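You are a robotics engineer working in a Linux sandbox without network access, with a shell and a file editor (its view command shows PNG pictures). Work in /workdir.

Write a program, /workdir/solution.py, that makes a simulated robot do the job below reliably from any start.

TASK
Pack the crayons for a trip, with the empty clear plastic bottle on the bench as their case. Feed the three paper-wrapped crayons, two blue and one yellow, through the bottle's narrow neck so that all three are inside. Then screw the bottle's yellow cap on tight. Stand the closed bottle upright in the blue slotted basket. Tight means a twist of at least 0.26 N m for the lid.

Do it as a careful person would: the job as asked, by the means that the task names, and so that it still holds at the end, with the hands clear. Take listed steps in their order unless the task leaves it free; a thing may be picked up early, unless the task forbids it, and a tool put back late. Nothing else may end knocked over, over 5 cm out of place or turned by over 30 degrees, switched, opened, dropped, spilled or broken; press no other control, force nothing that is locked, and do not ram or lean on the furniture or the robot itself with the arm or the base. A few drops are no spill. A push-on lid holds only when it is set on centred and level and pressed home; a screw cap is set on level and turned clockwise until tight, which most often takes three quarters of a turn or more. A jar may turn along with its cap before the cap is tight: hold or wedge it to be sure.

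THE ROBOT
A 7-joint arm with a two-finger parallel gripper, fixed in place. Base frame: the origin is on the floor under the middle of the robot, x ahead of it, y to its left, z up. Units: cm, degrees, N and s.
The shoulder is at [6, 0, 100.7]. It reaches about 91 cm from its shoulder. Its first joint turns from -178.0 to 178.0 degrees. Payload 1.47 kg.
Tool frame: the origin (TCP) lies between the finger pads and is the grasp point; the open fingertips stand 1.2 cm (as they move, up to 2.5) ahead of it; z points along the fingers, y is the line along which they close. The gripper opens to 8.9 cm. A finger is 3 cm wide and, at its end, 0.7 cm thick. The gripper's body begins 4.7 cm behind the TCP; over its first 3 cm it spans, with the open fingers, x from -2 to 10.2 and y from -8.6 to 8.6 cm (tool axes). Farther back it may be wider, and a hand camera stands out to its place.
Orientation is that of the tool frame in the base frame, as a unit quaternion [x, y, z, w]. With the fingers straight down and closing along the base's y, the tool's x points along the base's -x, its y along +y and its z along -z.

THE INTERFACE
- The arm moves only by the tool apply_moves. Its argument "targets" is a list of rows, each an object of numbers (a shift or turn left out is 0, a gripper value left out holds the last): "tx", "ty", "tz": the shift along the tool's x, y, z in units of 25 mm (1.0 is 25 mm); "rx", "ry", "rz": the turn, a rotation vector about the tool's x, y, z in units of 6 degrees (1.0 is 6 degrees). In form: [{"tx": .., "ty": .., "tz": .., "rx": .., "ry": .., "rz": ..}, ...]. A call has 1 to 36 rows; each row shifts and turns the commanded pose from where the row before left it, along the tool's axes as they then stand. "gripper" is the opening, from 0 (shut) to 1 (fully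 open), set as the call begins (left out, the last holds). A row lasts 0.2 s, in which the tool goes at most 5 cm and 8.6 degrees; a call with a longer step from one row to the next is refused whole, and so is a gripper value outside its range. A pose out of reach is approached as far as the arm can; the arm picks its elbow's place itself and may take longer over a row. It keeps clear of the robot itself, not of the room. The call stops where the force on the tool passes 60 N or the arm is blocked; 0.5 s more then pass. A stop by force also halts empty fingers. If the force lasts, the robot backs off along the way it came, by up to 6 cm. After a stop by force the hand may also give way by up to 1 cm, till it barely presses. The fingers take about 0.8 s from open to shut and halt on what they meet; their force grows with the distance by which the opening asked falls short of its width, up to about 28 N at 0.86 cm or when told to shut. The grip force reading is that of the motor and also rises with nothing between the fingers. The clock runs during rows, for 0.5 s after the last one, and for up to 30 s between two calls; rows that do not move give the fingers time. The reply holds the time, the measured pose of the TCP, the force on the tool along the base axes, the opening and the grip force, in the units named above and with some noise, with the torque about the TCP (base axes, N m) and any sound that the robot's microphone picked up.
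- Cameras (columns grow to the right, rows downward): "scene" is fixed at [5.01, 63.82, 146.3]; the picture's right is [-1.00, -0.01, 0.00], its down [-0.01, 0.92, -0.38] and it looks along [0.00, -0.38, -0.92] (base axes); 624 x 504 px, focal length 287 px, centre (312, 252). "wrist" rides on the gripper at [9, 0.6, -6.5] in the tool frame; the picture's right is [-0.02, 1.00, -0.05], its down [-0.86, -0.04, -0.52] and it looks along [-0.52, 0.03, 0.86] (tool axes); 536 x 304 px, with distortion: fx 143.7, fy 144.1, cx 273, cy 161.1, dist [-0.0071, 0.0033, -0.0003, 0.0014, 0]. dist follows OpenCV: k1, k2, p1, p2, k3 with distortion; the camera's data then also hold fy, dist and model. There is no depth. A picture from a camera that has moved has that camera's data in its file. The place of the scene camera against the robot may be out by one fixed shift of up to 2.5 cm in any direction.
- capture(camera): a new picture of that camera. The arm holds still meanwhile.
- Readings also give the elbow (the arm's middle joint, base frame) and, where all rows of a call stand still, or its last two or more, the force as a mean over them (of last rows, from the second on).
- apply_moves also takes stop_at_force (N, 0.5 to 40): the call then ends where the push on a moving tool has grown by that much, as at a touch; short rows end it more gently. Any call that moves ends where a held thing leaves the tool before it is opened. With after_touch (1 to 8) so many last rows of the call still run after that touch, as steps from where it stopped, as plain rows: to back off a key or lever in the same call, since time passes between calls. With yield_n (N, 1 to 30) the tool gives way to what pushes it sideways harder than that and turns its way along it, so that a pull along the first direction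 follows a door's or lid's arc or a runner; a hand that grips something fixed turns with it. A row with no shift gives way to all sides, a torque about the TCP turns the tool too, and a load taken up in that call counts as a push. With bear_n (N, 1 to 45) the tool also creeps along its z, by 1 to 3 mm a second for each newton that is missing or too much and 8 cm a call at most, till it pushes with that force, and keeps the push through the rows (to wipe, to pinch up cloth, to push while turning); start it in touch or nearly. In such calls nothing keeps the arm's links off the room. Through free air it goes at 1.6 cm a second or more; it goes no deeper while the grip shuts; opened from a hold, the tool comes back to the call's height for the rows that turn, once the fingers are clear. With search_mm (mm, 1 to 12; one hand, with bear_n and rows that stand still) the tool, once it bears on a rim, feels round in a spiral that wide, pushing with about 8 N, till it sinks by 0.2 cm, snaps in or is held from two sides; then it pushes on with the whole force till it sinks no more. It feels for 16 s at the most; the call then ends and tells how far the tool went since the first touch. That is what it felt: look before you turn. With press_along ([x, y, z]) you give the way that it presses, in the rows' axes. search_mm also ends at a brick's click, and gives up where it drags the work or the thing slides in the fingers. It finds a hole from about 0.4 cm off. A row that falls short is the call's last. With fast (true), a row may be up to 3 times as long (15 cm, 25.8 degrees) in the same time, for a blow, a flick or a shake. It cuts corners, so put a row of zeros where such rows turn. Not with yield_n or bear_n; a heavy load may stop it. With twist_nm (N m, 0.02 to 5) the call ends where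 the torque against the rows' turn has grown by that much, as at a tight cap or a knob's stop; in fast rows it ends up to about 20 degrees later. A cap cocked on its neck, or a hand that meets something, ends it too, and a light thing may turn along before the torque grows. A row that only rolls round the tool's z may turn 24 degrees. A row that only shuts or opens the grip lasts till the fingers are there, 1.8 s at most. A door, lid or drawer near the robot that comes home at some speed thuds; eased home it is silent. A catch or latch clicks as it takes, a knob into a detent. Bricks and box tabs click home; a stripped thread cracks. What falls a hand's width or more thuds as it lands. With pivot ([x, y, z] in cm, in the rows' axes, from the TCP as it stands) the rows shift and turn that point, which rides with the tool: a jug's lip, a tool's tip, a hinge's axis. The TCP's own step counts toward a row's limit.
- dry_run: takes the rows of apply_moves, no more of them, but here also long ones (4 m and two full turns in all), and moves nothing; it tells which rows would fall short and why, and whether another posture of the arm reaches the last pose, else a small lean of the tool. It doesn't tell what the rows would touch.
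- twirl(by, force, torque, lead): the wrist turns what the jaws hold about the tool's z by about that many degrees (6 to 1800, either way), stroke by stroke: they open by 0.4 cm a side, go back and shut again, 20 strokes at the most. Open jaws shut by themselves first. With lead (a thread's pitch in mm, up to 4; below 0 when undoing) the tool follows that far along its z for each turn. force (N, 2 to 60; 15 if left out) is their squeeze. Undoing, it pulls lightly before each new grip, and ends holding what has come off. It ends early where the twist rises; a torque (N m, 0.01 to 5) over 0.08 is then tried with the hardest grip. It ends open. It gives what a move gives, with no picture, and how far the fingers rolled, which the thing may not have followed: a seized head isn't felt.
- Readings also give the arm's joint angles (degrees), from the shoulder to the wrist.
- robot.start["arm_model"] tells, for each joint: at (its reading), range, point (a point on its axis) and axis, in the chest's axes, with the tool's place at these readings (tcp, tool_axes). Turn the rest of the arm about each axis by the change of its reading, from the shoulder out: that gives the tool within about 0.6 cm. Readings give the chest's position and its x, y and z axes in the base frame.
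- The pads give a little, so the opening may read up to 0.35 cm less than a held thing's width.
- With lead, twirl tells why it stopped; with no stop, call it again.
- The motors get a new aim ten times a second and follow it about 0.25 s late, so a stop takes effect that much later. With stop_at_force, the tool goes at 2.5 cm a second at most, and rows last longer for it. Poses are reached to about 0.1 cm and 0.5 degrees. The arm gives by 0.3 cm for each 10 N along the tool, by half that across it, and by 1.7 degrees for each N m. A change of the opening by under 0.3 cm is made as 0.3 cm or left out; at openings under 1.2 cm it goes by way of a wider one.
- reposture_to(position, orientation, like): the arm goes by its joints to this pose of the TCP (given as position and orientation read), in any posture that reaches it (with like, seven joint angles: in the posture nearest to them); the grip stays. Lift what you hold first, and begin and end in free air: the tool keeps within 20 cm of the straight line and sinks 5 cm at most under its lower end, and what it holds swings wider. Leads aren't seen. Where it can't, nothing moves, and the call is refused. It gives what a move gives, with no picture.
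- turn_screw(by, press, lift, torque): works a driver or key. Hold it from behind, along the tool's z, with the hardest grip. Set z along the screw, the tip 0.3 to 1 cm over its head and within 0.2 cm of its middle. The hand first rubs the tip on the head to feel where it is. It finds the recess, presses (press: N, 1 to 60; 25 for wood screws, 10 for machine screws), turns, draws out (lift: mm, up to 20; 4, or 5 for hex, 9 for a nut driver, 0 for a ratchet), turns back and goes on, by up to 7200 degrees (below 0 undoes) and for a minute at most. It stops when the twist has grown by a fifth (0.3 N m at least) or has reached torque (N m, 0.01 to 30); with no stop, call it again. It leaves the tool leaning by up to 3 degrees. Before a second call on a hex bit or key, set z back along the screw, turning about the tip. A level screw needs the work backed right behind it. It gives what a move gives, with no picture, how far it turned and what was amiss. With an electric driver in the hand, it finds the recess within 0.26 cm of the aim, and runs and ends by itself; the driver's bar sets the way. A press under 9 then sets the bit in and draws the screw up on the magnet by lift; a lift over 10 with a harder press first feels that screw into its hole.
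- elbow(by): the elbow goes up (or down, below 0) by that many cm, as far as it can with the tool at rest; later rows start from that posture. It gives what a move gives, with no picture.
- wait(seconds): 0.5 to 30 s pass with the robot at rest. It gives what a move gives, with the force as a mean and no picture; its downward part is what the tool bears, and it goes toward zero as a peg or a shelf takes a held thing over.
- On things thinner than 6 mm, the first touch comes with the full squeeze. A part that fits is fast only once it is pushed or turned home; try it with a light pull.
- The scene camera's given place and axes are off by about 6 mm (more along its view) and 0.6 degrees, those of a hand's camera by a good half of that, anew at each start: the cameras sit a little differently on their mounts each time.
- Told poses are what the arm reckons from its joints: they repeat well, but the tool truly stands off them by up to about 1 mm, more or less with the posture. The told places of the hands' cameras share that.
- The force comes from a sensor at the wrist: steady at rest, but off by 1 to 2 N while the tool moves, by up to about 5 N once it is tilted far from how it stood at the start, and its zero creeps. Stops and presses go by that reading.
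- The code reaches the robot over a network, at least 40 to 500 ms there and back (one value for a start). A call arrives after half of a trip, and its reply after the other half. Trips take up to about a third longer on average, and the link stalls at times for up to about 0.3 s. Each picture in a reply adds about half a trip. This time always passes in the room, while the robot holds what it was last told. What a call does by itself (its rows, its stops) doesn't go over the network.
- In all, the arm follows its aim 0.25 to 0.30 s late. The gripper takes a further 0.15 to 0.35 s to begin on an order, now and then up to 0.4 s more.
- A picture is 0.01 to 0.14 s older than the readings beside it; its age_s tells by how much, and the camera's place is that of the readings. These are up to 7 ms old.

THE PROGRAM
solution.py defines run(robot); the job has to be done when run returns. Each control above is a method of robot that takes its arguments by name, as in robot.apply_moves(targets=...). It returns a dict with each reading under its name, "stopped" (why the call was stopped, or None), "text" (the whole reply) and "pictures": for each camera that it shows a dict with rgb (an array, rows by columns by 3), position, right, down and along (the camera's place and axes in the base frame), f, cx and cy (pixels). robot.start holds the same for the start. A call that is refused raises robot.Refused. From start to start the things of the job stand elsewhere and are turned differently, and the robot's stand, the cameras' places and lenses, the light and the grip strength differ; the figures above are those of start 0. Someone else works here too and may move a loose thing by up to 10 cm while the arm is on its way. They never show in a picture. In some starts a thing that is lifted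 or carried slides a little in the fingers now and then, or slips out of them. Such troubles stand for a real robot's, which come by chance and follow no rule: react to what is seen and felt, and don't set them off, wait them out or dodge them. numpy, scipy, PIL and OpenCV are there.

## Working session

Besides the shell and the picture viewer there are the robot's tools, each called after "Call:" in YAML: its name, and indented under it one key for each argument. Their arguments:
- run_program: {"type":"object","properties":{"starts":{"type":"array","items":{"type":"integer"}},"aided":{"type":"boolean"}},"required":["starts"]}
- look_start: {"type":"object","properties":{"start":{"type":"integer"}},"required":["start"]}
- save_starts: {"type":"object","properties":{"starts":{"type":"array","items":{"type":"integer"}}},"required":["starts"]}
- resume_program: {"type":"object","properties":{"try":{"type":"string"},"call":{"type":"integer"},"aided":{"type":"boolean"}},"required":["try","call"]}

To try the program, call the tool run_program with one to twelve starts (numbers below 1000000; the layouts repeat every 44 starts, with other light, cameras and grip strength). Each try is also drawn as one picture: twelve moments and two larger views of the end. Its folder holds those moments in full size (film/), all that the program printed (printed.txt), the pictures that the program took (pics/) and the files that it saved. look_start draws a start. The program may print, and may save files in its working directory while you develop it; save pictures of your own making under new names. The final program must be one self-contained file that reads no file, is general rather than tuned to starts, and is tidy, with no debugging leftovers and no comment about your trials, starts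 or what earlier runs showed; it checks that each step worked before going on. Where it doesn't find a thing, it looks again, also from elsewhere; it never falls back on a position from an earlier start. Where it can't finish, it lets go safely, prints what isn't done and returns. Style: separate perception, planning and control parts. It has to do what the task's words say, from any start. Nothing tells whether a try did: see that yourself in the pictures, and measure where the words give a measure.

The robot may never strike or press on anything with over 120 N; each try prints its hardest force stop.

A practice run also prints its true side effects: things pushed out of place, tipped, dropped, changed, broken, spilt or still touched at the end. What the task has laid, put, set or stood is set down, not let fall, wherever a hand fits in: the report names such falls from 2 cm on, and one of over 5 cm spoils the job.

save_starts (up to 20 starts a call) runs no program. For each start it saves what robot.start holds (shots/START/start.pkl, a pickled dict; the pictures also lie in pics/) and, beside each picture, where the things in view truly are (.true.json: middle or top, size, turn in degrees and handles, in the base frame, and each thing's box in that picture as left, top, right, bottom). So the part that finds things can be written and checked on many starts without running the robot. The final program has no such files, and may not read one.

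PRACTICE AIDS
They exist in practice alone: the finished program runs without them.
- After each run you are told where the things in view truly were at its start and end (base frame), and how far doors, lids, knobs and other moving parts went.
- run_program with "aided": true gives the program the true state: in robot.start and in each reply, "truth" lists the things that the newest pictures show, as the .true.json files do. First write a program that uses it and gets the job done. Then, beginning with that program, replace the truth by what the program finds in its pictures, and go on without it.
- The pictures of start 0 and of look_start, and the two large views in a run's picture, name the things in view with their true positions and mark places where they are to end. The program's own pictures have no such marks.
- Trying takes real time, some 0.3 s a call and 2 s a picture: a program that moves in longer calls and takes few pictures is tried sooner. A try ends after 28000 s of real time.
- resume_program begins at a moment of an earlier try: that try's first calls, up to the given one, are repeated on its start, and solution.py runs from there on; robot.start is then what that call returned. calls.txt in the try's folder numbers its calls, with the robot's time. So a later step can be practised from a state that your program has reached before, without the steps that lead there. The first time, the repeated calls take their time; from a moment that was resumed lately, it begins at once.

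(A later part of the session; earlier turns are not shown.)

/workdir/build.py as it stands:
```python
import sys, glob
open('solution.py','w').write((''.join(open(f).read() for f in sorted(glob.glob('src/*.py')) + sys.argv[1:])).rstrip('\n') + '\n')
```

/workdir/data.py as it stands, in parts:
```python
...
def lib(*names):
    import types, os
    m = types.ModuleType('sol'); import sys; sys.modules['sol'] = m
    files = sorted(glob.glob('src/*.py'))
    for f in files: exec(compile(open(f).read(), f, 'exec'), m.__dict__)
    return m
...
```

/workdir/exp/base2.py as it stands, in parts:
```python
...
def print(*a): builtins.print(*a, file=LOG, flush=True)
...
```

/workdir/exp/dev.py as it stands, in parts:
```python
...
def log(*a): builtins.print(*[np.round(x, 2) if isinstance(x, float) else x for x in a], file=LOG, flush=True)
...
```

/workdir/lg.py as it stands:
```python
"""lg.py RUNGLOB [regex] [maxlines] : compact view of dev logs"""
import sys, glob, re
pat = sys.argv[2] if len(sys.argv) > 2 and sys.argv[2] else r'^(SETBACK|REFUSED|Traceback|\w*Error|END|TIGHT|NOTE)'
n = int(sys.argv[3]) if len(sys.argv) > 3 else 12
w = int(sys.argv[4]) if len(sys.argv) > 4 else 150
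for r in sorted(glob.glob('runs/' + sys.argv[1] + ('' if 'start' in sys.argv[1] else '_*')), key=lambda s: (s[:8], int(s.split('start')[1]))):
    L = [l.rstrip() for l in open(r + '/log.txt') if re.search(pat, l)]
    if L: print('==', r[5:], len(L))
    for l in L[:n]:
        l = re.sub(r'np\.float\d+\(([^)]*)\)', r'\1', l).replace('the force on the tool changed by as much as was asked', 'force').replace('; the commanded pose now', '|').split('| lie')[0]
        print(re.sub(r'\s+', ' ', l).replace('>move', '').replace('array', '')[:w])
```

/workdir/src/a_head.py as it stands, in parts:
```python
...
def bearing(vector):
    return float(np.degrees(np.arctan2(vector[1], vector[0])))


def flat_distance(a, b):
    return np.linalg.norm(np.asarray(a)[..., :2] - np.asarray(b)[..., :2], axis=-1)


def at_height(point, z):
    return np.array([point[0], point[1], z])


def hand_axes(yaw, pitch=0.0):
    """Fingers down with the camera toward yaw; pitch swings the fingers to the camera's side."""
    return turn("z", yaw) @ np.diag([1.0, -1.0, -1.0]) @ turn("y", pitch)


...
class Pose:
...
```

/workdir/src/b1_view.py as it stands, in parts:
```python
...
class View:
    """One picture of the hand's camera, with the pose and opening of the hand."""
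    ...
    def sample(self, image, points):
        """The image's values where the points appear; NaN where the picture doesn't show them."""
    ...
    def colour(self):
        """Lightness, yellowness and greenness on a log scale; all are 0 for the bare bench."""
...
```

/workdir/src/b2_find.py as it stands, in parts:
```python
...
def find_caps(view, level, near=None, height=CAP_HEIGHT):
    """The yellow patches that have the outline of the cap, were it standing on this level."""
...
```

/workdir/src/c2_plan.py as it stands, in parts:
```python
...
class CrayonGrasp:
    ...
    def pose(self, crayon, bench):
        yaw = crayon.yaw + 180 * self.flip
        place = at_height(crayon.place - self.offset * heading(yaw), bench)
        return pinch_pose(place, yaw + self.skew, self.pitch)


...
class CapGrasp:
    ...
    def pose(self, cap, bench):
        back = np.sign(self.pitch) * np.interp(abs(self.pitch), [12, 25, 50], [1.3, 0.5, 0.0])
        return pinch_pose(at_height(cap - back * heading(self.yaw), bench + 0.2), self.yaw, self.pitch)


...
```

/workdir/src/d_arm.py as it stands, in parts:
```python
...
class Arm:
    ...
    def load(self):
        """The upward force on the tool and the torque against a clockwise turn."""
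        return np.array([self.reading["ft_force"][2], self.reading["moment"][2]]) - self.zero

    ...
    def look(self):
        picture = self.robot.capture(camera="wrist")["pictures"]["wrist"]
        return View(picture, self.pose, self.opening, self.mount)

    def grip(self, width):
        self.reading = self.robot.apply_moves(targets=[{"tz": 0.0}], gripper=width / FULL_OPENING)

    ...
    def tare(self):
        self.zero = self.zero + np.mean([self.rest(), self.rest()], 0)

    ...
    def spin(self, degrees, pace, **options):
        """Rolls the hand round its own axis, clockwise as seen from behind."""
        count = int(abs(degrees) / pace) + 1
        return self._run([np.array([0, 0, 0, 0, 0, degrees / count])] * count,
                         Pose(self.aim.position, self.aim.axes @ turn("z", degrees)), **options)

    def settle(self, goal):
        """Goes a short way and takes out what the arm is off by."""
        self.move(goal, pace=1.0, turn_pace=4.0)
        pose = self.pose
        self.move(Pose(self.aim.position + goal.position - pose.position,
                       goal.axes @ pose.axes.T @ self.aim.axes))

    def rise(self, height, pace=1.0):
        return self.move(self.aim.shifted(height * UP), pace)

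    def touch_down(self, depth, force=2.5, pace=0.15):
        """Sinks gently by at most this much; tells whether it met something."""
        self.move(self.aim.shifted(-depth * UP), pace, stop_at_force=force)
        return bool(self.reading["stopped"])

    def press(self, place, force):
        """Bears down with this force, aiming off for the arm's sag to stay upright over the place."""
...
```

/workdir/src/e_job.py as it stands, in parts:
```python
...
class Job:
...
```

View /workdir/tmp/m.png

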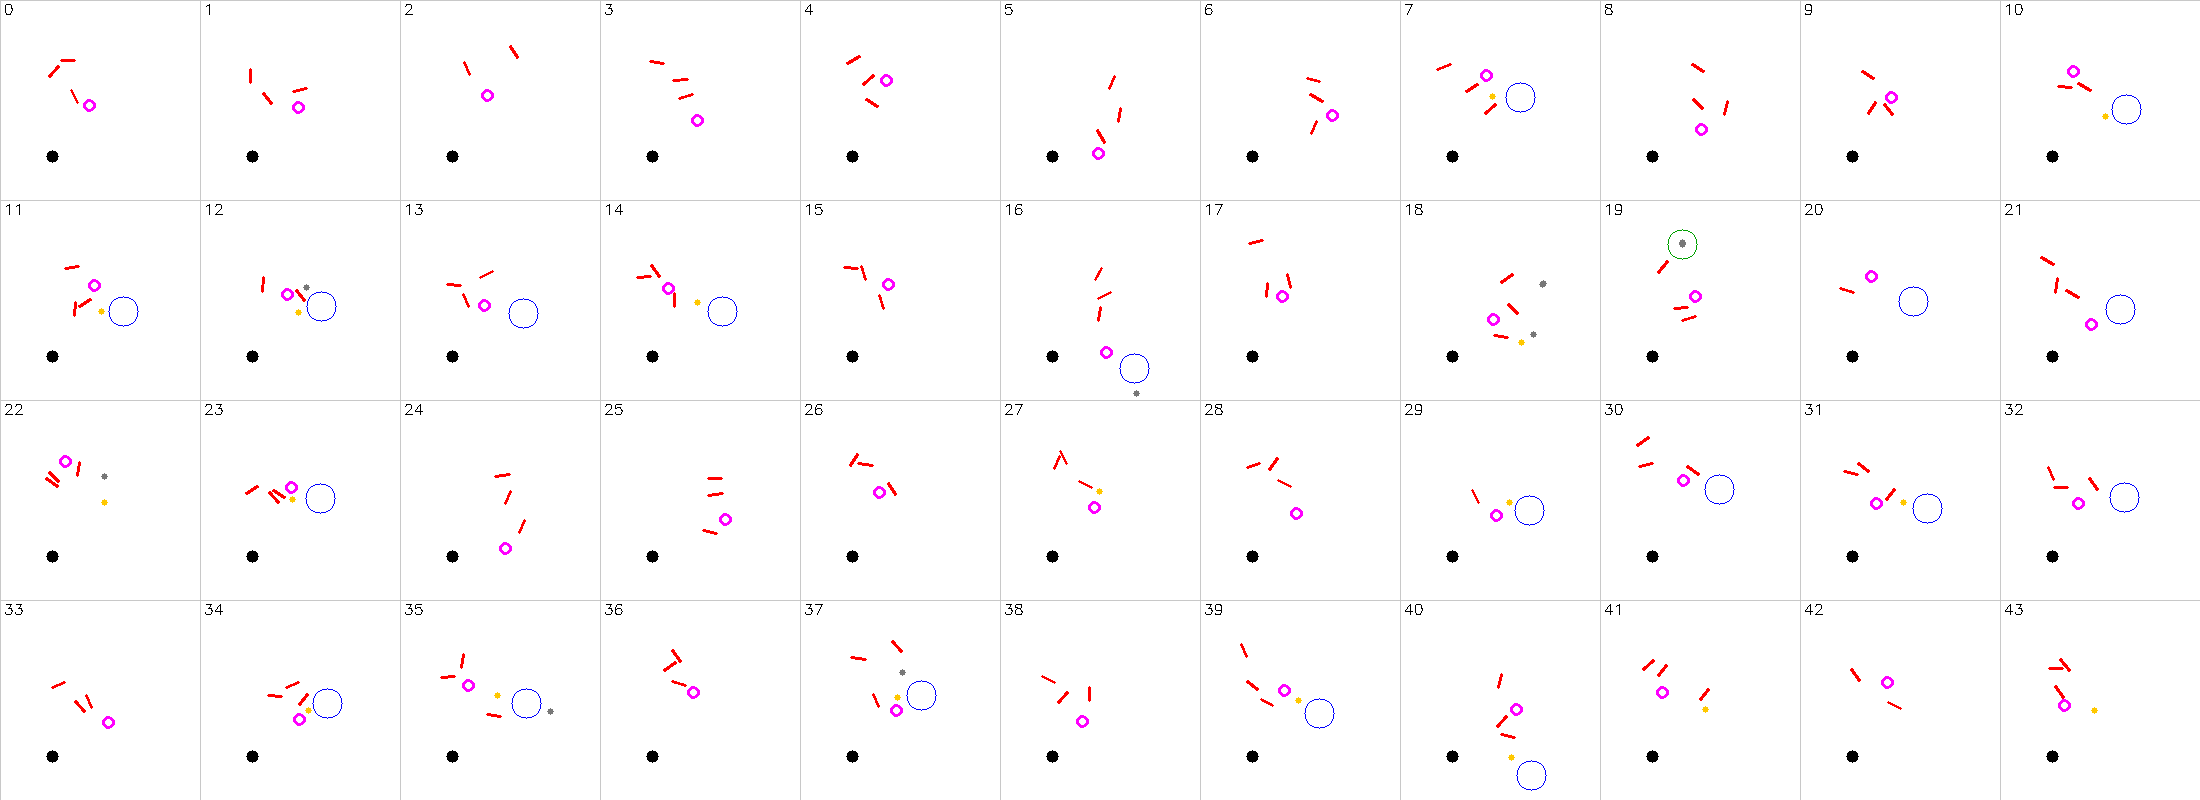

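View /workdir/start0/pics/000_scene.png

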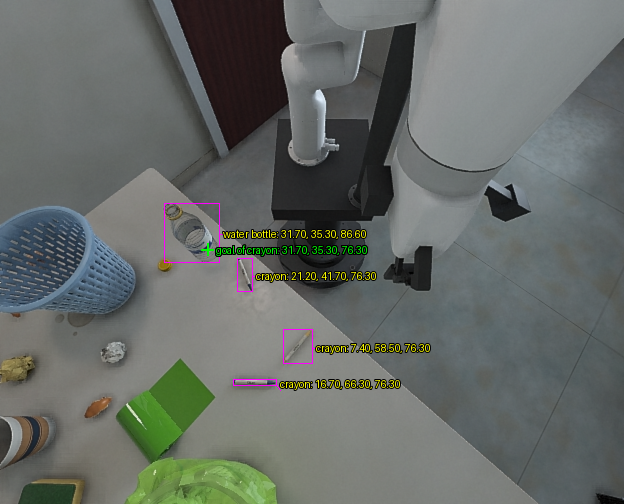

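```bash
cd /workdir && grep -n "" runs/027_start0/log.txt | sed -n '/RIM/,/TIGHT/p' | cut -c1-170 | cut -d: -f2-
```

```text
RIM -0.17
283 403.0 follow><genexpr>>move [ 43.95  25.85 100.19] F [-0.2 -0.1  0. ] Mz 0.01 op 3.15  
284 405.2 follow><genexpr>>move [ 43.23  25.8  100.47] F [ 0.1 -0.5  0.4] Mz 0.04 op 3.11  
285 406.7 follow><genexpr>>move [43.25 25.79 99.94] F [-0.1 -0.5  0.3] Mz 0.04 op 3.11  
286 408.9 follow><genexpr>>move [44.15 25.82 99.92] F [-0.1 -0.5  0.2] Mz 0.05 op 3.11  
287 411.0 follow><genexpr>>move [44.91 25.89 99.7 ] F [-0.1 -0.3  0.1] Mz 0.02 op 3.11  
288 412.4 follow><genexpr>>move [44.5  25.87 99.63] F [-0.1 -0.2  0.1] Mz 0.02 op 3.11  
289 414.6 set_cap_on>touch_down>move [44.54 25.87 99.2 ] F [-0.2  0.   0.7] Mz 0.02 op 3.11  stopped in row 7: the force on the tool changed by as much as was asked; 
SUNK 0.68
290 415.5 set_cap_on>press>move [44.52 25.89 99.19] F [-1.4 -0.4  3.7] Mz 0.0 op 3.11  
291 416.5 set_cap_on>press>move [44.59 25.91 99.22] F [-1.5  0.3  4.9] Mz 0.02 op 3.11  
292 419.0 set_cap_on>spin [44.58 25.89 99.11] F [-0.1 -0.2  3.3] Mz 0.02 op 3.11  
293 420.0 set_cap_on>press>move [44.67 25.87 99.09] F [0.4 0.2 6. ] Mz 0.02 op 3.11  
294 420.9 set_cap_on>press>move [44.68 25.89 99.08] F [ 1.  -0.2  6.9] Mz 0.02 op 3.11  
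295 423.5 set_cap_on>spin [44.58 25.88 99.  ] F [ 0.9 -0.2  6.9] Mz 0.02 op 3.11  
296 424.6 set_cap_on>press>move [44.63 25.92 98.98] F [ 1.4  0.5 11.2] Mz 0.02 op 3.11  
297 427.2 set_cap_on>spin [44.61 25.91 98.88] F [0.9 0.4 9.3] Mz 0.08 op 3.11  
298 428.5 set_cap_on>press>move [44.49 25.88 98.94] F [-0.8  0.4  3.6] Mz 0.0 op 3.11  
299 429.6 set_cap_on>press>move [44.53 25.84 98.95] F [-1.2  0.   2.6] Mz 0.0 op 3.11  
DOWN 0.93
300 430.9 set_cap_on>release>grip [44.6  25.83 98.79] F [-0.1  0.   0. ] Mz 0.02 op 3.53  
301 432.2 set_cap_on>release>grip [44.6  25.83 98.8 ] F [-0.1  0.   0.1] Mz 0.01 op 4.65  
PLAN the cap 0.72
302 434.5 go_to>withdraw>move [ 44.55  25.83 105.52] F [-0.1 -0.1 -0.1] Mz 0.02 op 4.65  
303 435.4 go_to>withdraw>move [ 44.36  25.96 108.3 ] F [-0.3  0.   0. ] Mz 0.02 op 4.65  
304 442.0 tighten>go_to>swing [ 44.57  25.9  108.34] F [-0.2  0.  -0.1] Mz 0.02 op 4.65 q[  29   -2    4  101    0   81 -140] 
305 443.2 follow><genexpr>>move [ 44.56  25.85 104.87] F [-0.1  0.   0.2] Mz 0.02 op 4.65  
306    shot 90 tighten>sight_bottle>look 
RING [44.39 26.09 96.07] 0.88 0.29
307 445.1 tighten>grip [ 44.55  25.87 104.89] F [-0.2  0.   0.1] Mz 0.02 op 1.33  
308 446.7 tighten>settle>move [ 44.35  26.1  101.08] F [-0.2  0.   0.3] Mz 0.02 op 1.33  
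309 447.6 tighten>settle>move [ 44.47  26.13 101.15] F [-0.2  0.1  0.3] Mz 0.03 op 1.33  
310 448.8 tighten>tare>rest [ 44.47  26.11 101.15] F [-0.2  0.   0.4] Mz 0.02 op 1.33  
311 450.1 tighten>tare>rest [ 44.47  26.11 101.15] F [-0.2  0.1  0.2] Mz 0.02 op 1.33  
312 452.7 tighten>touch_down>move [ 44.46  26.13 100.15] F [-0.2 -0.1  0.9] Mz 0.02 op 1.33  stopped in row 9: the force on the tool changed by as much as was asked; 
TOP 0.24
313 453.8 tighten>press>move [ 44.4   26.06 100.11] F [0.  0.4 4.6] Mz 0.02 op 1.33  
314 455.0 tighten>press>move [ 44.46  26.11 100.08] F [-0.4  0.1  8.9] Mz 0.02 op 1.33  
315 456.1 tighten>press>move [ 44.4   26.17 100.08] F [ 0.1 -0.3 15.6] Mz 0.02 op 1.33  
316 458.3 tighten>press>move [44.49 26.05 99.99] F [-1.1 -2.5 28.1] Mz 0.04 op 0.0  
PRESS True [27.8   0.02] None
317 462.6 tighten>spin [44.36 26.15 99.87] F [-1.   0.7 25.5] Mz 0.08 op 1.15  
TWIST 28.0 0.36 False [25.2   0.06] [-0.03  0.06  2.46] None
318 464.9 tighten>press>move [44.34 26.11 99.33] F [-0.7  1.9 31.1] Mz 0.0 op 3.11  
319 466.3 tighten>press>move [44.4  26.17 99.67] F [-1.9  1.5 47.6] Mz -0.01 op 1.99  
320 467.9 tighten>press>move [44.42 26.09 99.71] F [-1.9  1.7 44.2] Mz 0.03 op 1.68  
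PRESS True [43.9   0.01] None
321 472.3 tighten>spin [44.05 25.59 97.49] F [ 0.3  0.2 12.7] Mz 0.02 op 6.16  
TWIST 43.0 0.36 False [12.4  0. ] [-0.34 -0.5   0.08] None
322 474.2 tighten>press>move [44.11 25.96 96.51] F [-0.1 -0.8  6.5] Mz 0.01 op 6.05  stopped in row 4: the held thing left the tool; the commanded pose is now the mea
PRESS False [ 6.2  -0.01] stopped in row 4: the held thing left the tool; the commanded pose is now the measured one
323 477.4 tighten>spin [44.11 25.97 96.59] F [0.  0.  6.4] Mz 0.04 op 5.98  
TWIST 57.0 0.34 False [6.1  0.02] [-0.28 -0.12 -0.82] None
324 478.5 tighten>press>move [44.35 26.09 96.54] F [-0.8 -0.7  7.3] Mz 0.02 op 6.05  
325 479.4 tighten>press>move [44.48 26.15 96.48] F [-0.9 -0.6  8.2] Mz 0.02 op 6.05  
326 480.4 tighten>press>move [44.39 25.96 96.37] F [-0.8  0.2  8. ] Mz 0.02 op 6.09  
327 481.3 tighten>press>move [44.39 26.   96.03] F [-0.6 -0.6  7.4] Mz 0.01 op 6.19  
328 482.3 tighten>press>move [44.3  26.   96.02] F [-0.6 -0.1  7.2] Mz 0.01 op 6.19  
329 483.2 tighten>press>move [44.3  25.99 95.88] F [-0.6  0.   7.6] Mz 0.02 op 6.23  
330 484.2 tighten>press>move [44.3  26.03 95.74] F [-0.7 -0.1  7.8] Mz 0.02 op 6.26  
331 485.1 tighten>press>move [44.43 26.01 95.67] F [-0.8 -0.6 10.3] Mz 0.02 op 6.26  
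332 486.1 tighten>press>move [44.45 26.08 95.64] F [-1.5 -0.3 13. ] Mz 0.01 op 6.26  
333 487.2 tighten>press>move [44.41 26.01 95.6 ] F [-1.9  0.3 20.8] Mz 0.02 op 6.26  
PRESS False [20.5  0. ] None
334 490.9 tighten>spin [44.42 26.04 95.59] F [-1.6  1.2 20.9] Mz 0.06 op 6.26  
TWIST 57.0 0.3 False [20.6   0.04] [ 0.03 -0.05 -1.82] None
335 492.2 tighten>press>move [44.42 26.07 95.55] F [-2.1  1.1 30. ] Mz 0.0 op 6.33  
336 493.6 tighten>press>move [44.36 26.   95.51] F [-2.4  1.6 40.6] Mz 0.0 op 6.33  
337 494.9 tighten>press>move [44.45 26.   95.51] F [-3.3  1.1 53.4] Mz 0.0 op 6.33  
338 495.9 tighten>press>move [44.41 25.99 95.5 ] F [-3.2  0.6 55.9] Mz 0.0 op 6.33  
339 496.8 tighten>press>move [44.38 26.   95.5 ] F [-2.8  0.4 57.4] Mz 0.0 op 6.33  
PRESS True [57.1  -0.02] None
340 498.1 tighten>spin [44.51 26.12 95.86] F [-0.7 -0.4  6.7] Mz 0.03 op 6.33  stopped in row 3: the torque grew by the amount asked; the commanded pose is now the me
TWIST 57.0 0.28 True [6.4  0.01] [ 0.12  0.03 -1.55] stopped in row 3: the torque grew by the amount asked; the commanded pose is now the measured one
TIGHT 0.28 57.0
```

```bash
cd /workdir && cat exp/tight.py; cut -c1-130 runs/026_start14/log.txt | tail -90
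```

```text
def _run(robot):
    job = Job(robot); arm = job.arm; axis = arm.pose.position
    def truth():
        arm.look(); return [(t['centre'], [v for k, v in t.items() if k in ('yaw', 'turn', 'turned')], t['tilt']) for t in SPY.truth if t['name'] in ('water bottle', 'lid') and flat_distance(t['centre'], arm.pose.position) < 5]
    def wind(): arm.spin(-150 - arm.posture[6], 22.0); arm.settle(Pose(at_height(axis, arm.pose.position[2]), hand_axes(bearing(arm.pose.axes[:, 0])))); arm.tare()
    def turn_(tag, P, deg=25, pace=3.0, **kw):
        ok = arm.press(axis, P); t0 = arm.load[1]; r = arm.spin(deg, pace, **kw)
        log('NOTE', tag, ok, r, kw, 't0 %.2f' % t0, arm.load, '%.4f' % (arm.load[1] / arm.load[0]), arm.pose.position - axis, truth())
    job.run_cap_down(); arm.press(axis, 2); arm.grip(3.6); arm.grip(4.4); wind(); arm.grip(0)
    turn_('grip', 30, 40); base = arm.load[1]
    turn_('slow', 30, 15, 1.0); turn_('fast', 30, 46, 23.5)
    for k in (1.0, 1.15, 1.3, 1.5):
        arm.rest(); arm.rest(); arm.rest(); turn_('thr', 30, twist_nm=round(float(k * base - arm.load[1]), 3))
    arm.press(axis, 2); top = arm.pose.position[2]; arm.grip(3.6); arm.grip(4.4); arm.rise(2.0)
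    for w in (1.4, 0.0):
        arm.grip(w); wind(); arm.touch_down(2.0)
        for P in (20, 40, 55): turn_('top%.1f' % w, P)
        arm.press(axis, 2); arm.rise(0.8)
    arm.grip(4.6); wind(); arm.spin(100, 22); arm.move(Pose(at_height(axis, top), arm.aim.axes), 0.5); arm.grip(0)
    arm.rise(23, 2); k = np.array([54.8, 30.7, 0]); out = bearing(k - job.kinematics.shoulder); foot = np.array([0, 0, top - 75.2])
    arm.move(Pose.placing(foot, at_height(k, 99.5), hand_axes(out + 100)).__class__.placing(foot, at_height(k, 99.5), Rotation.from_rotvec(-15 * heading(out + 90), degrees=True).as_matrix() @ hand_axes(out + 100)), 2.0)
    arm.move(Pose.placing(foot, at_height(k, 77), hand_axes(out + 100)), 1.5); arm.tare(); arm.touch_down(3); axis = arm.pose.position
    for P in (20, 30, 38): turn_('basket', P)
    arm.press(axis, 2); arm.grip(3.6); arm.grip(5); arm.rise(4); arm.move(Pose(np.array([30, 20, 120]), hand_axes(out + 100, 70)))
 79 212.3 turn_>press>move [17.29 47.04 99.3 ] F [-1.1 -1.3 19.5] Mz -0.01 op 1.36  
 80 213.3 turn_>press>move [17.23 46.97 99.32] F [-1.1 -1.1 19.8] Mz -0.01 op 1.36  
 81 215.8 turn_>spin [17.28 47.   99.32] F [-0.2 -0.6 19.7] Mz 0.07 op 1.36  
 82    shot 7 turn_>truth>look  HELD lid [-0.03 -0.24  3.12] tilt 0
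NOTE top1.4 True True {} t0 -0.01 [19.75  0.07] 0.0035 [0.03 0.09 0.88] [([17.4, 46.8, 85.8], [76.0], 0), ([17.4, 46.8, 96.2], [10
 83 217.7 turn_>press>move [17.31 46.99 99.28] F [ 0.1  0.7 31.7] Mz 0.01 op 1.4  
 84 219.1 turn_>press>move [17.33 46.97 99.27] F [ 0.7  1.4 38.8] Mz 0.03 op 1.43  
 85 221.8 turn_>spin [17.25 46.95 99.27] F [ 0.1  0.2 39.1] Mz 0.2 op 1.43  
 86    shot 8 turn_>truth>look  HELD lid [-0.07 -0.22  3.07] tilt 0
NOTE top1.4 True True {} t0 0.03 [39.15  0.2 ] 0.0051 [0.   0.04 0.83] [([17.3, 46.7, 85.8], [52.0], 0), ([17.3, 46.7, 96.2], [77.
 87 225.0 turn_>press>move [17.27 46.87 99.26] F [-1.3  0.2 53.6] Mz 0.0 op 1.36  
 88 226.9 turn_>press>move [17.25 46.92 99.19] F [-0.4 -0.2 54.2] Mz -0.01 op 2.08  
 89 229.5 turn_>spin [17.22 47.01 99.27] F [-0.2 -0.9 55.6] Mz 0.23 op 1.33  
 90    shot 9 turn_>truth>look  HELD lid [ 0.01 -0.23  3.07] tilt 0
NOTE top1.4 True True {} t0 -0.01 [55.65  0.23] 0.0041 [-0.03  0.1   0.83] [([17.1, 46.8, 85.8], [27.0], 0), ([17.1, 46.8, 96.2], 
 91 231.6 press>move [17.22 46.97 99.28] F [-0.1  2.2 36.4] Mz 0.0 op 1.33  
 92 233.4 press>move [17.2  46.91 99.31] F [ 0.3  1.8 15.9] Mz 0.0 op 1.33  
 93 235.6 press>move [17.18 46.9  99.34] F [-0.1 -0.3  1. ] Mz 0.0 op 1.43  stopped in row 4: the held thing left the tool; the co
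 94 236.5 rise>move [ 17.19  46.86 100.12] F [-0.2 -0.4 -0.1] Mz -0.01 op 1.43  
 95 237.9 grip [ 17.19  46.87 100.11] F [-0.2 -0.4 -0.1] Mz -0.01 op 0.0  
 96 239.5 wind>spin [ 17.25  46.93 100.1 ] F [-0.3 -0.1  0.3] Mz 0.0 op 0.0  
 97 240.4 wind>settle>move [ 17.22  46.89 100.13] F [ 0.2 -0.2  0.2] Mz 0.0 op 0.0  
 98 241.4 wind>settle>move [ 17.34  46.96 100.04] F [-0.1 -0.1  0. ] Mz 0.0 op 0.0  
 99 242.7 wind>tare>rest [ 17.33  46.95 100.03] F [-0.2 -0.2  0.1] Mz -0.01 op 0.0  
100 243.9 wind>tare>rest [ 17.33  46.95 100.03] F [-0.2  0.   0.1] Mz 0.0 op 0.0  
101 246.4 touch_down>move [17.33 46.96 99.26] F [-0.2  0.   0.5] Mz 0.0 op 0.0  stopped in row 9: the force on the tool changed by
102 247.6 turn_>press>move [17.28 46.97 99.25] F [0.2 0.  4.7] Mz 0.0 op 0.0  
103 248.8 turn_>press>move [17.29 46.96 99.24] F [ 0.7 -0.1  9.6] Mz 0.02 op 0.0  
104 250.1 turn_>press>move [17.27 46.92 99.24] F [ 1.6  0.4 16.3] Mz 0.02 op 0.0  
105 251.1 turn_>press>move [17.29 46.97 99.23] F [ 2.3 -0.2 20.5] Mz 0.01 op 0.0  
106 253.7 turn_>spin [17.16 47.   99.23] F [-0.4 -0.5 21. ] Mz 0.08 op 0.0  
107    shot 10 turn_>truth>look  HELD lid [0.36 0.04 3.03] tilt 0
NOTE top0.0 True True {} t0 0.01 [20.9   0.09] 0.0041 [-0.09  0.09  0.79] [([16.8, 46.9, 85.8], [2.0], 0), ([16.8, 46.9, 96.2], [2
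108 255.5 turn_>press>move [17.18 46.98 99.22] F [-1.   1.7 32.8] Mz -0.01 op 0.0  
109 256.7 turn_>press>move [17.17 46.97 99.21] F [-2.   1.9 42. ] Mz -0.04 op 0.0  
110 257.7 turn_>press>move [17.2  46.93 99.2 ] F [-2.   3.  38.9] Mz -0.03 op 0.0  
111 258.7 turn_>press>move [17.22 46.91 99.19] F [-2.3  3.  40.6] Mz -0.02 op 0.0  
112 261.3 turn_>spin [17.39 46.75 99.19] F [ 0.2 -0.6 41.3] Mz 0.19 op 0.0  
113    shot 11 turn_>truth>look  HELD lid [0.39 0.03 2.99] tilt 0
NOTE top0.0 True True {} t0 -0.01 [41.2  0.2] 0.0047 [ 0.14 -0.16  0.75] [([17.0, 46.8, 85.8], [-23.0], 0), ([17.0, 46.8, 96.2], [
114 263.2 turn_>press>move [17.39 46.82 99.18] F [ 0.9 -5.4 57.1] Mz 0.03 op 0.0  
115 264.2 turn_>press>move [17.37 46.83 99.18] F [ 2.2 -4.5 53.9] Mz 0.04 op 0.0  
116 265.2 turn_>press>move [17.33 46.84 99.18] F [ 3.2 -5.1 55.7] Mz 0.05 op 0.0  
117 267.8 turn_>spin [17.01 47.17 99.17] F [-0.6  0.3 53.8] Mz 0.23 op 0.0  
118    shot 12 turn_>truth>look  HELD lid [ 0.32 -0.03  2.97] tilt 0
NOTE top0.0 True True {} t0 0.06 [53.7   0.24] 0.0044 [-0.24  0.26  0.73] [([16.7, 47.3, 85.8], [-47.0], 0), ([16.7, 47.3, 96.2], 
119 269.9 press>move [17.11 46.98 99.23] F [-1.9  2.9 34.4] Mz -0.03 op 0.0  
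120 271.6 press>move [17.18 46.92 99.24] F [-1.   1.2 14.6] Mz -0.01 op 0.0  
121 273.2 press>move [17.24 46.85 99.26] F [-0.3  0.   4.3] Mz 0.0 op 0.0  
122 274.2 press>move [17.26 46.84 99.27] F [0.2 0.  0.8] Mz 0.0 op 0.0  
123 275.2 press>move [17.24 46.99 99.26] F [-0.2  0.3  3.1] Mz 0.0 op 0.0  
124 276.1 rise>move [17.24 46.94 99.95] F [ 0.  -0.2 -0.1] Mz 0.0 op 0.0  
125 277.7 grip [17.23 46.99 99.97] F [ 0.1 -0.1  0. ] Mz 0.0 op 4.65  
126 279.2 wind>spin [17.25 46.97 99.96] F [ 0.1 -0.1  0.1] Mz 0.0 op 4.65  
127 280.2 wind>settle>move [17.2  46.88 99.99] F [-0.2  0.1 -0.1] Mz 0.0 op 4.65  
128 281.2 wind>settle>move [17.35 46.94 99.96] F [0. 0. 0.] Mz 0.0 op 4.65  
129 282.4 wind>tare>rest [17.35 46.94 99.98] F [ 0.1  0.1 -0.1] Mz 0.0 op 4.65  
130 283.6 wind>tare>rest [17.35 46.94 99.98] F [0.  0.1 0.1] Mz 0.0 op 4.65  
131 285.4 spin [17.3  46.94 99.91] F [-0.4  0.1 -0.2] Mz 0.0 op 4.65  
132 287.0 move [17.24 46.93 98.04] F [0.1 0.  0.2] Mz 0.0 op 4.65  
133 289.1 grip [17.25 46.91 98.01] F [0.2 0.1 0.1] Mz 0.0 op 3.13  
134 292.2 rise>move [ 17.22  46.89 120.96] F [ 0.  -0.1 -0.3] Mz 0.0 op 3.13  
135 297.0 move [ 49.72  27.43 121.68] F [ 0.1  0.  -0.4] Mz 0.0 op 3.13  
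136 300.9 move [ 54.77  30.57 100.03] F [ 0.   0.  -0.2] Mz -0.01 op 3.13  
137 302.1 tare>rest [ 54.76  30.56 100.02] F [ 0.2  0.1 -0.5] Mz 0.0 op 3.13  
138 303.4 tare>rest [ 54.76  30.56 100.01] F [ 0.1  0.1 -0.5] Mz 0.0 op 3.13  
139 306.8 touch_down>move [54.81 30.57 98.41] F [0.2 0.1 0.5] Mz 0.01 op 3.13  stopped in row 14: the force on the tool changed by
140 307.8 turn_>press>move [54.84 30.57 98.41] F [-0.4 -0.3  4.1] Mz 0.01 op 3.13  
141 309.0 turn_>press>move [54.86 30.58 98.41] F [-0.1 -0.7  7.4] Mz 0.0 op 3.13  
142 310.3 turn_>press>move [54.88 30.59 98.41] F [-0.1 -1.7 14.5] Mz -0.01 op 3.13  
143 311.5 turn_>press>move [54.85 30.58 98.4 ] F [-0.2 -1.9 19.6] Mz 0.0 op 3.13  
144 314.2 turn_>spin [54.84 30.65 98.38] F [ 0.2 -0.2 18.4] Mz 0.08 op 3.13  
145    shot 13 turn_>truth>look  HELD lid [ 0.46 -0.01  1.78] tilt 0
NOTE basket True True {} t0 0.00 [18.9   0.08] 0.0042 [ 0.03  0.08 -0.03] [([54.7, 31.1, 86.2], [-68.0], 0), ([54.7, 31.1, 96.6], 
146 316.1 turn_>press>move [54.8  30.67 98.38] F [ 2.4  1.7 28.8] Mz -0.01 op 3.13  
147 318.7 turn_>spin [54.77 30.68 98.38] F [ 2.   1.4 29.2] Mz 0.13 op 3.13  
148    shot 14 turn_>truth>look  HELD lid [ 0.41 -0.03  1.78] tilt 0
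NOTE basket True True {} t0 -0.01 [29.7   0.13] 0.0044 [-0.04  0.11 -0.03] [([54.8, 31.1, 86.2], [-93.0], 0), ([54.8, 31.1, 96.6],
149 320.4 turn_>press>move [54.79 30.67 98.37] F [ 1.2  2.6 37.4] Mz 0.0 op 3.13  
150 322.9 turn_>spin [54.8 30.6 98.4] F [-0.2  0.8 37.7] Mz 0.2 op 3.13  
151    shot 15 turn_>truth>look  HELD lid [0.37 0.02 1.8 ] tilt 0
NOTE basket True True {} t0 0.00 [38.2  0.2] 0.0052 [-0.01  0.03 -0.01] [([55.0, 30.9, 86.2], [-118.0], 0), ([55.0, 30.9, 96.6], [
152 325.2 press>move [54.73 30.55 98.37] F [ 1.1  1.4 17.8] Mz -0.01 op 3.13  
153 327.0 press>move [54.75 30.58 98.37] F [-0.1  0.2  2.7] Mz 0.0 op 3.13  
154 328.0 press>move [54.8  30.57 98.38] F [-0.4  0.2  2.2] Mz 0.0 op 3.13  
155 329.6 grip [54.8  30.58 98.29] F [0.3 0.2 0. ] Mz 0.0 op 3.53  
156 330.9 grip [54.8  30.58 98.3 ] F [0.3 0.1 0.1] Mz 0.0 op 5.05  
157 332.5 rise>move [ 54.74  30.54 102.3 ] F [-0.2 -0.2 -0.3] Mz 0.0 op 5.05  
158 336.7 move [ 29.89  20.09 120.09] F [-0.1  0.3  0.5] Mz 0.07 op 5.05  
cpu 0.92
```

```bash
cd /workdir
cat > exp/tight2.py <<'E'

def _run(robot):
    job = Job(robot); arm = job.arm; axis = np.array([44.39, 26.09, 0])
    def truth():
        arm.look(); return [(t['centre'], t['yaw'], t['tilt']) for t in SPY.truth if t['name'] in ('water bottle', 'lid') and flat_distance(t['centre'], arm.pose.position) < 5]
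    def turn_(tag, P, deg=25, pace=3.0, **kw):
        ok = arm.press(axis, P); t0 = arm.load[1]; r = arm.spin(deg, pace, **kw)
        log('NOTE', tag, ok, r, kw, 't0 %.2f' % t0, arm.load, '%.4f' % (arm.load[1] / arm.load[0]), arm.opening, np.array(arm.reading['moment']), truth())
    log('NOTE', truth())
    arm.grip(0.0); arm.settle(Pose(at_height(axis, 101.1), hand_axes(bearing(arm.pose.axes[:, 0])))); arm.tare(); arm.touch_down(2.0)
    for P in (15, 20, 28, 28, 36, 43, 50, 57, 57): turn_('top', P)
    arm.press(axis, 2); arm.rise(4)
E
python3 build.py exp/dev.py exp/tight2.py
```

```text
(no output)
```

Call:
resume_program:
  try: "027_start0"
  call: 305
  aided: true

```text
start 0: the program ran to its end; ended at 500 s after 42 calls; force stops 0; side effects: none; picture: runs/030_start0/film.png
truly, at the start (base frame, cm): crayon middle [16.7, 66.3, 76.3], turned 179.0 degrees; bottle top [31.7, 35.3, 76.3], turned -170.0 degrees; crayon middle [7.4, 58.5, 76.3], turned -131.0 degrees; crayon middle [21.2, 41.7, 76.3], turned 116.0 degrees; water bottle middle [31.7, 35.3, 86.6], turned -170.0 degrees
truly, at the end (base frame, cm): crayon middle [44.6, 27.2, 80.8], turned 85.0 degrees; bottle top [44.4, 26.0, 76.3], turned 84.0 degrees; crayon middle [42.6, 27.6, 80.9], turned -155.0 degrees; crayon middle [44.6, 25.9, 80.3], turned 27.0 degrees; water bottle middle [44.4, 26.0, 86.6], turned 84.0 degrees; lid middle [44.4, 26.0, 96.9], turned -91.0 degrees; waste basket middle [55.0, 45.0, 86.5], turned 50.0 degrees; paper ball middle [73.4, 38.8, 78.1], turned 9.0 degrees; paper ball middle [48.3, 60.6, 78.1], turned 22.0 degrees
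```

```bash
cd /workdir && python3 lg.py 030 "NOTE|Trace|Error" 30 220
```

```text
== 030_start0 10
NOTE [([44.7, 26.0, 86.6], 154.0, 0), ([44.7, 26.0, 97.0], -15.0, 0)]
NOTE top True True {} t0 0.00 [14.15 0.1 ] 0.0071 0.0 [0.03 0.04 0.12] [([44.7, 26.1, 86.6], 149.0, 0), ([44.7, 26.2, 96.9], -26.0, 0)]
NOTE top True True {} t0 -0.03 [19.15 0.09] 0.0047 0.0 [-0.03 -0.05 0.11] [([44.7, 26.1, 86.6], 144.0, 0), ([44.6, 26.1, 96.9], -30.0, 0)]
NOTE top True True {} t0 0.00 [27.55 0.13] 0.0047 0.0 [ 0. -0.03 0.15] [([44.6, 26.1, 86.6], 137.0, 0), ([44.6, 26.1, 96.9], -38.0, 0)]
NOTE top True True {} t0 0.01 [28.05 0.12] 0.0043 0.0 [-0.11 0.01 0.14] [([44.5, 26.0, 86.6], 128.0, 0), ([44.5, 26.0, 96.9], -47.0, 0)]
NOTE top True True {} t0 0.00 [36.15 0.2 ] 0.0055 0.0 [ 0.03 -0.01 0.22] [([44.5, 25.9, 86.6], 120.0, 0), ([44.6, 25.9, 96.9], -55.0, 0)]
NOTE top True True {} t0 -0.05 [43.15 0.28] 0.0065 0.0 [ 0. -0.01 0.3 ] [([44.5, 25.9, 86.6], 112.0, 0), ([44.5, 25.9, 96.9], -63.0, 0)]
NOTE top True True {} t0 -0.04 [50.55 0.26] 0.0051 0.0 [-0.04 0.08 0.28] [([44.5, 26.0, 86.6], 104.0, 0), ([44.5, 26.0, 96.9], -71.0, 0)]
NOTE top True True {} t0 0.05 [56.95 0.36] 0.0063 0.0 [ 0.01 -0.01 0.38] [([44.5, 26.0, 86.6], 93.0, 0), ([44.5, 26.0, 96.9], -82.0, 0)]
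NOTE top True True {} t0 -0.04 [57.05 0.29] 0.0051 0.0 [0.01 0.01 0.31] [([44.5, 26.0, 86.6], 85.0, 0), ([44.5, 26.0, 96.9], -90.0, 0)]
```

```bash
cd /workdir
grep -n "shot" runs/027_start0/log.txt | tail -8 | cut -c1-100; grep -n -B3 "cap moved" runs/027_start22/log.txt | cut -c1-150; cat shots.py
```

```text
199:277    shot 89 set_cap_on>sight_bottle>look  HELD lid [-0.18 -0.11  2.1 ] tilt 0
233:306    shot 90 tighten>sight_bottle>look 
298:357    shot 91 pick_bottle>sight_bottle>look 
304:362    shot 92 pick_bottle>take>look  HELD lid [-0.25  0.07  1.53] tilt 0
308:365    shot 93 stow>look  HELD lid [-0.27  0.05  1.46] tilt 14
310:367    shot 94 stow>look  HELD lid [-0.28  0.04  1.57] tilt 20
315:371    shot 95 stow>look  HELD lid [-0.27  0.08  1.51] tilt 0
320:375    shot 96 stow>sight_bottle>look  HELD lid [-0.34  0.08  4.71] tilt 0
187-304 380.0 follow><genexpr>>move [42.03 37.37 82.83] F [-0.3  0.4 -0.2] Mz 0.01 op 4.56  
188-305    shot 106 pick_cap>look 
189-CAP None
190:NOTE cap moved [42.02 37.35 76.89] None
import sys; from data import *; from mont import mont
run=glob.glob('runs/'+sys.argv[1])[0]; S=load(run); idx=eval('list(np.r_[%s])'%sys.argv[2]); cols=int(sys.argv[3]) if len(sys.argv)>3 else 3
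sc=float(sys.argv[4]) if len(sys.argv)>4 else 0.9
def br(im): return np.clip(im*(150/np.percentile(im,70)),0,255).astype(np.uint8)
mont([br(bgr(S[i],list(S[i]['pictures'])[0])) for i in idx],'tmp/m.png',cols,sc,labels=[str(i) for i in idx])
```

```bash
cd /workdir && python3 shots.py 027_start22 106 1 1.0 && cp tmp/m.png tmp/a.png && python3 shots.py 027_start0 90,93,94,95,96 3 1.0 && python3 - <<'E'
import cv2
m=cv2.imread('tmp/m.png'); a=cv2.imread('tmp/a.png'); m[-a.shape[0]:,-a.shape[1]:]=a; cv2.imwrite('tmp/m.png',m)
E
```

```text
(no output)
```

View /workdir/tmp/m.png

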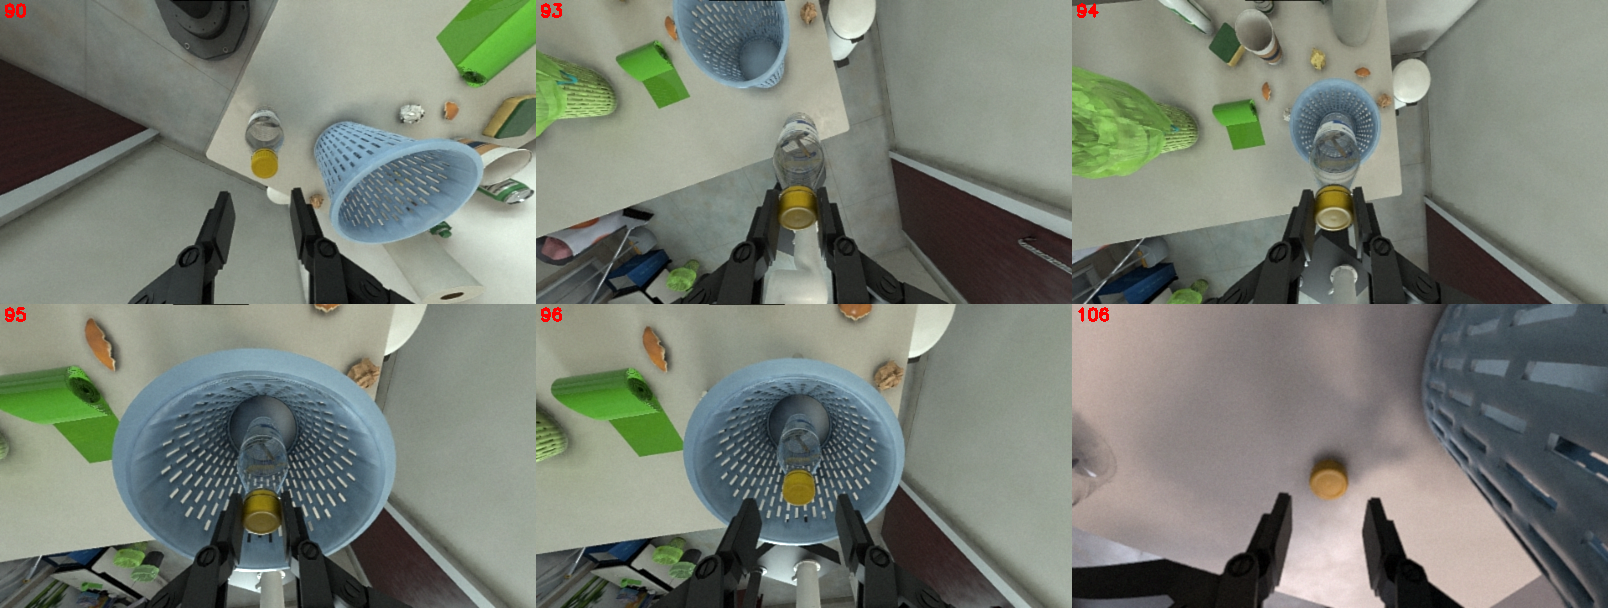

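```bash
cd /workdir && cat data.py && python3 - <<'E'
from data import *
m=lib(); S=load('runs/027_start22'); s=S[106]
v=m.View(s['pictures']['wrist'], m.Pose(np.array(s['position']), m.Rotation.from_quat(s['orientation']).as_matrix()), s['opening'], np.zeros(6))
print(v.rgb[175,256], v.rgb[120,150], v.rgb[120,300], v.colour[175,256], v.colour[120,150], v.colour[120,300], v.colour[100,450])
print(m.find_caps(v,76.24))
for i in (90,95,100):
    s=S[i]; v=m.View(s['pictures']['wrist'], m.Pose(np.array(s['position']), m.Rotation.from_quat(s['orientation']).as_matrix()), s['opening'], np.zeros(6))
    print(s['tag'], v.sample(v.rgb,np.array([[42.02,37.35,77.3],[36,37,76.2]])), v.sample(v.colour,np.array([[42.02,37.35,77.3]])))
E
```

```text
import pickle, glob, numpy as np, cv2
np.set_printoptions(precision=2, suppress=True, linewidth=170)
RUNS = sorted(glob.glob('runs/013_*') + glob.glob('runs/014_*'), key=lambda s: int(s.split('start')[1]))
def load(run): return pickle.load(open(run + '/shots.pkl', 'rb'))
def truths(shots):
    out = []
    for s in shots:
        for t in s.get('truth') or []:
            if 'centre' not in t: continue
            if not any(o['name'] == t['name'] and np.linalg.norm(np.subtract(o['centre'], t['centre'])) < 0.5 for o in out): out.append(t)
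    return out
def bgr(s, cam='wrist'): return np.ascontiguousarray(np.asarray(s['pictures'][cam]['rgb'])[..., ::-1])
def lib(*names):
    import types, os
    m = types.ModuleType('sol'); import sys; sys.modules['sol'] = m
    files = sorted(glob.glob('src/*.py'))
    for f in files: exec(compile(open(f).read(), f, 'exec'), m.__dict__)
    return m
def views(m, shots, tags, mount=None):
    from scipy.spatial.transform import Rotation
    mount = np.zeros(6) if mount is None else mount
    return [m.View(s['pictures']['wrist'], m.Pose(np.array(s['position']), Rotation.from_quat(s['orientation']).as_matrix()), s['opening'], mount) for s in shots if s['tag'] in tags and 'wrist' in s['pictures']]
def show_colour(c):
    L, Y, G = np.moveaxis(np.nan_to_num(c, nan=-0.0), -1, 0)
    b = L - 2 * Y / 3; r = L + Y / 3 - G / 2; g = L + Y / 3 + G / 2
    im = np.clip(np.exp(np.dstack([b, g, r])) * 160, 0, 255).astype(np.uint8)
    im[np.isnan(c[..., 0])] = (80, 0, 80)
    return im
[122.  90.  50.] [103.  97.  96.] [94. 90. 91.] [-0.22  0.59 -0.21] [-0.07 -0.01  0.01] [-0.13 -0.04  0.03] [-0.59 -0.18  0.23]
[]
survey>look [[nan nan nan]
 [nan nan nan]] [[nan nan nan]]
feed_crayon>look [[nan nan nan]
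 [nan nan nan]] [[nan nan nan]]
feed_crayon>look [[nan nan nan]
 [nan nan nan]] [[nan nan nan]]
```

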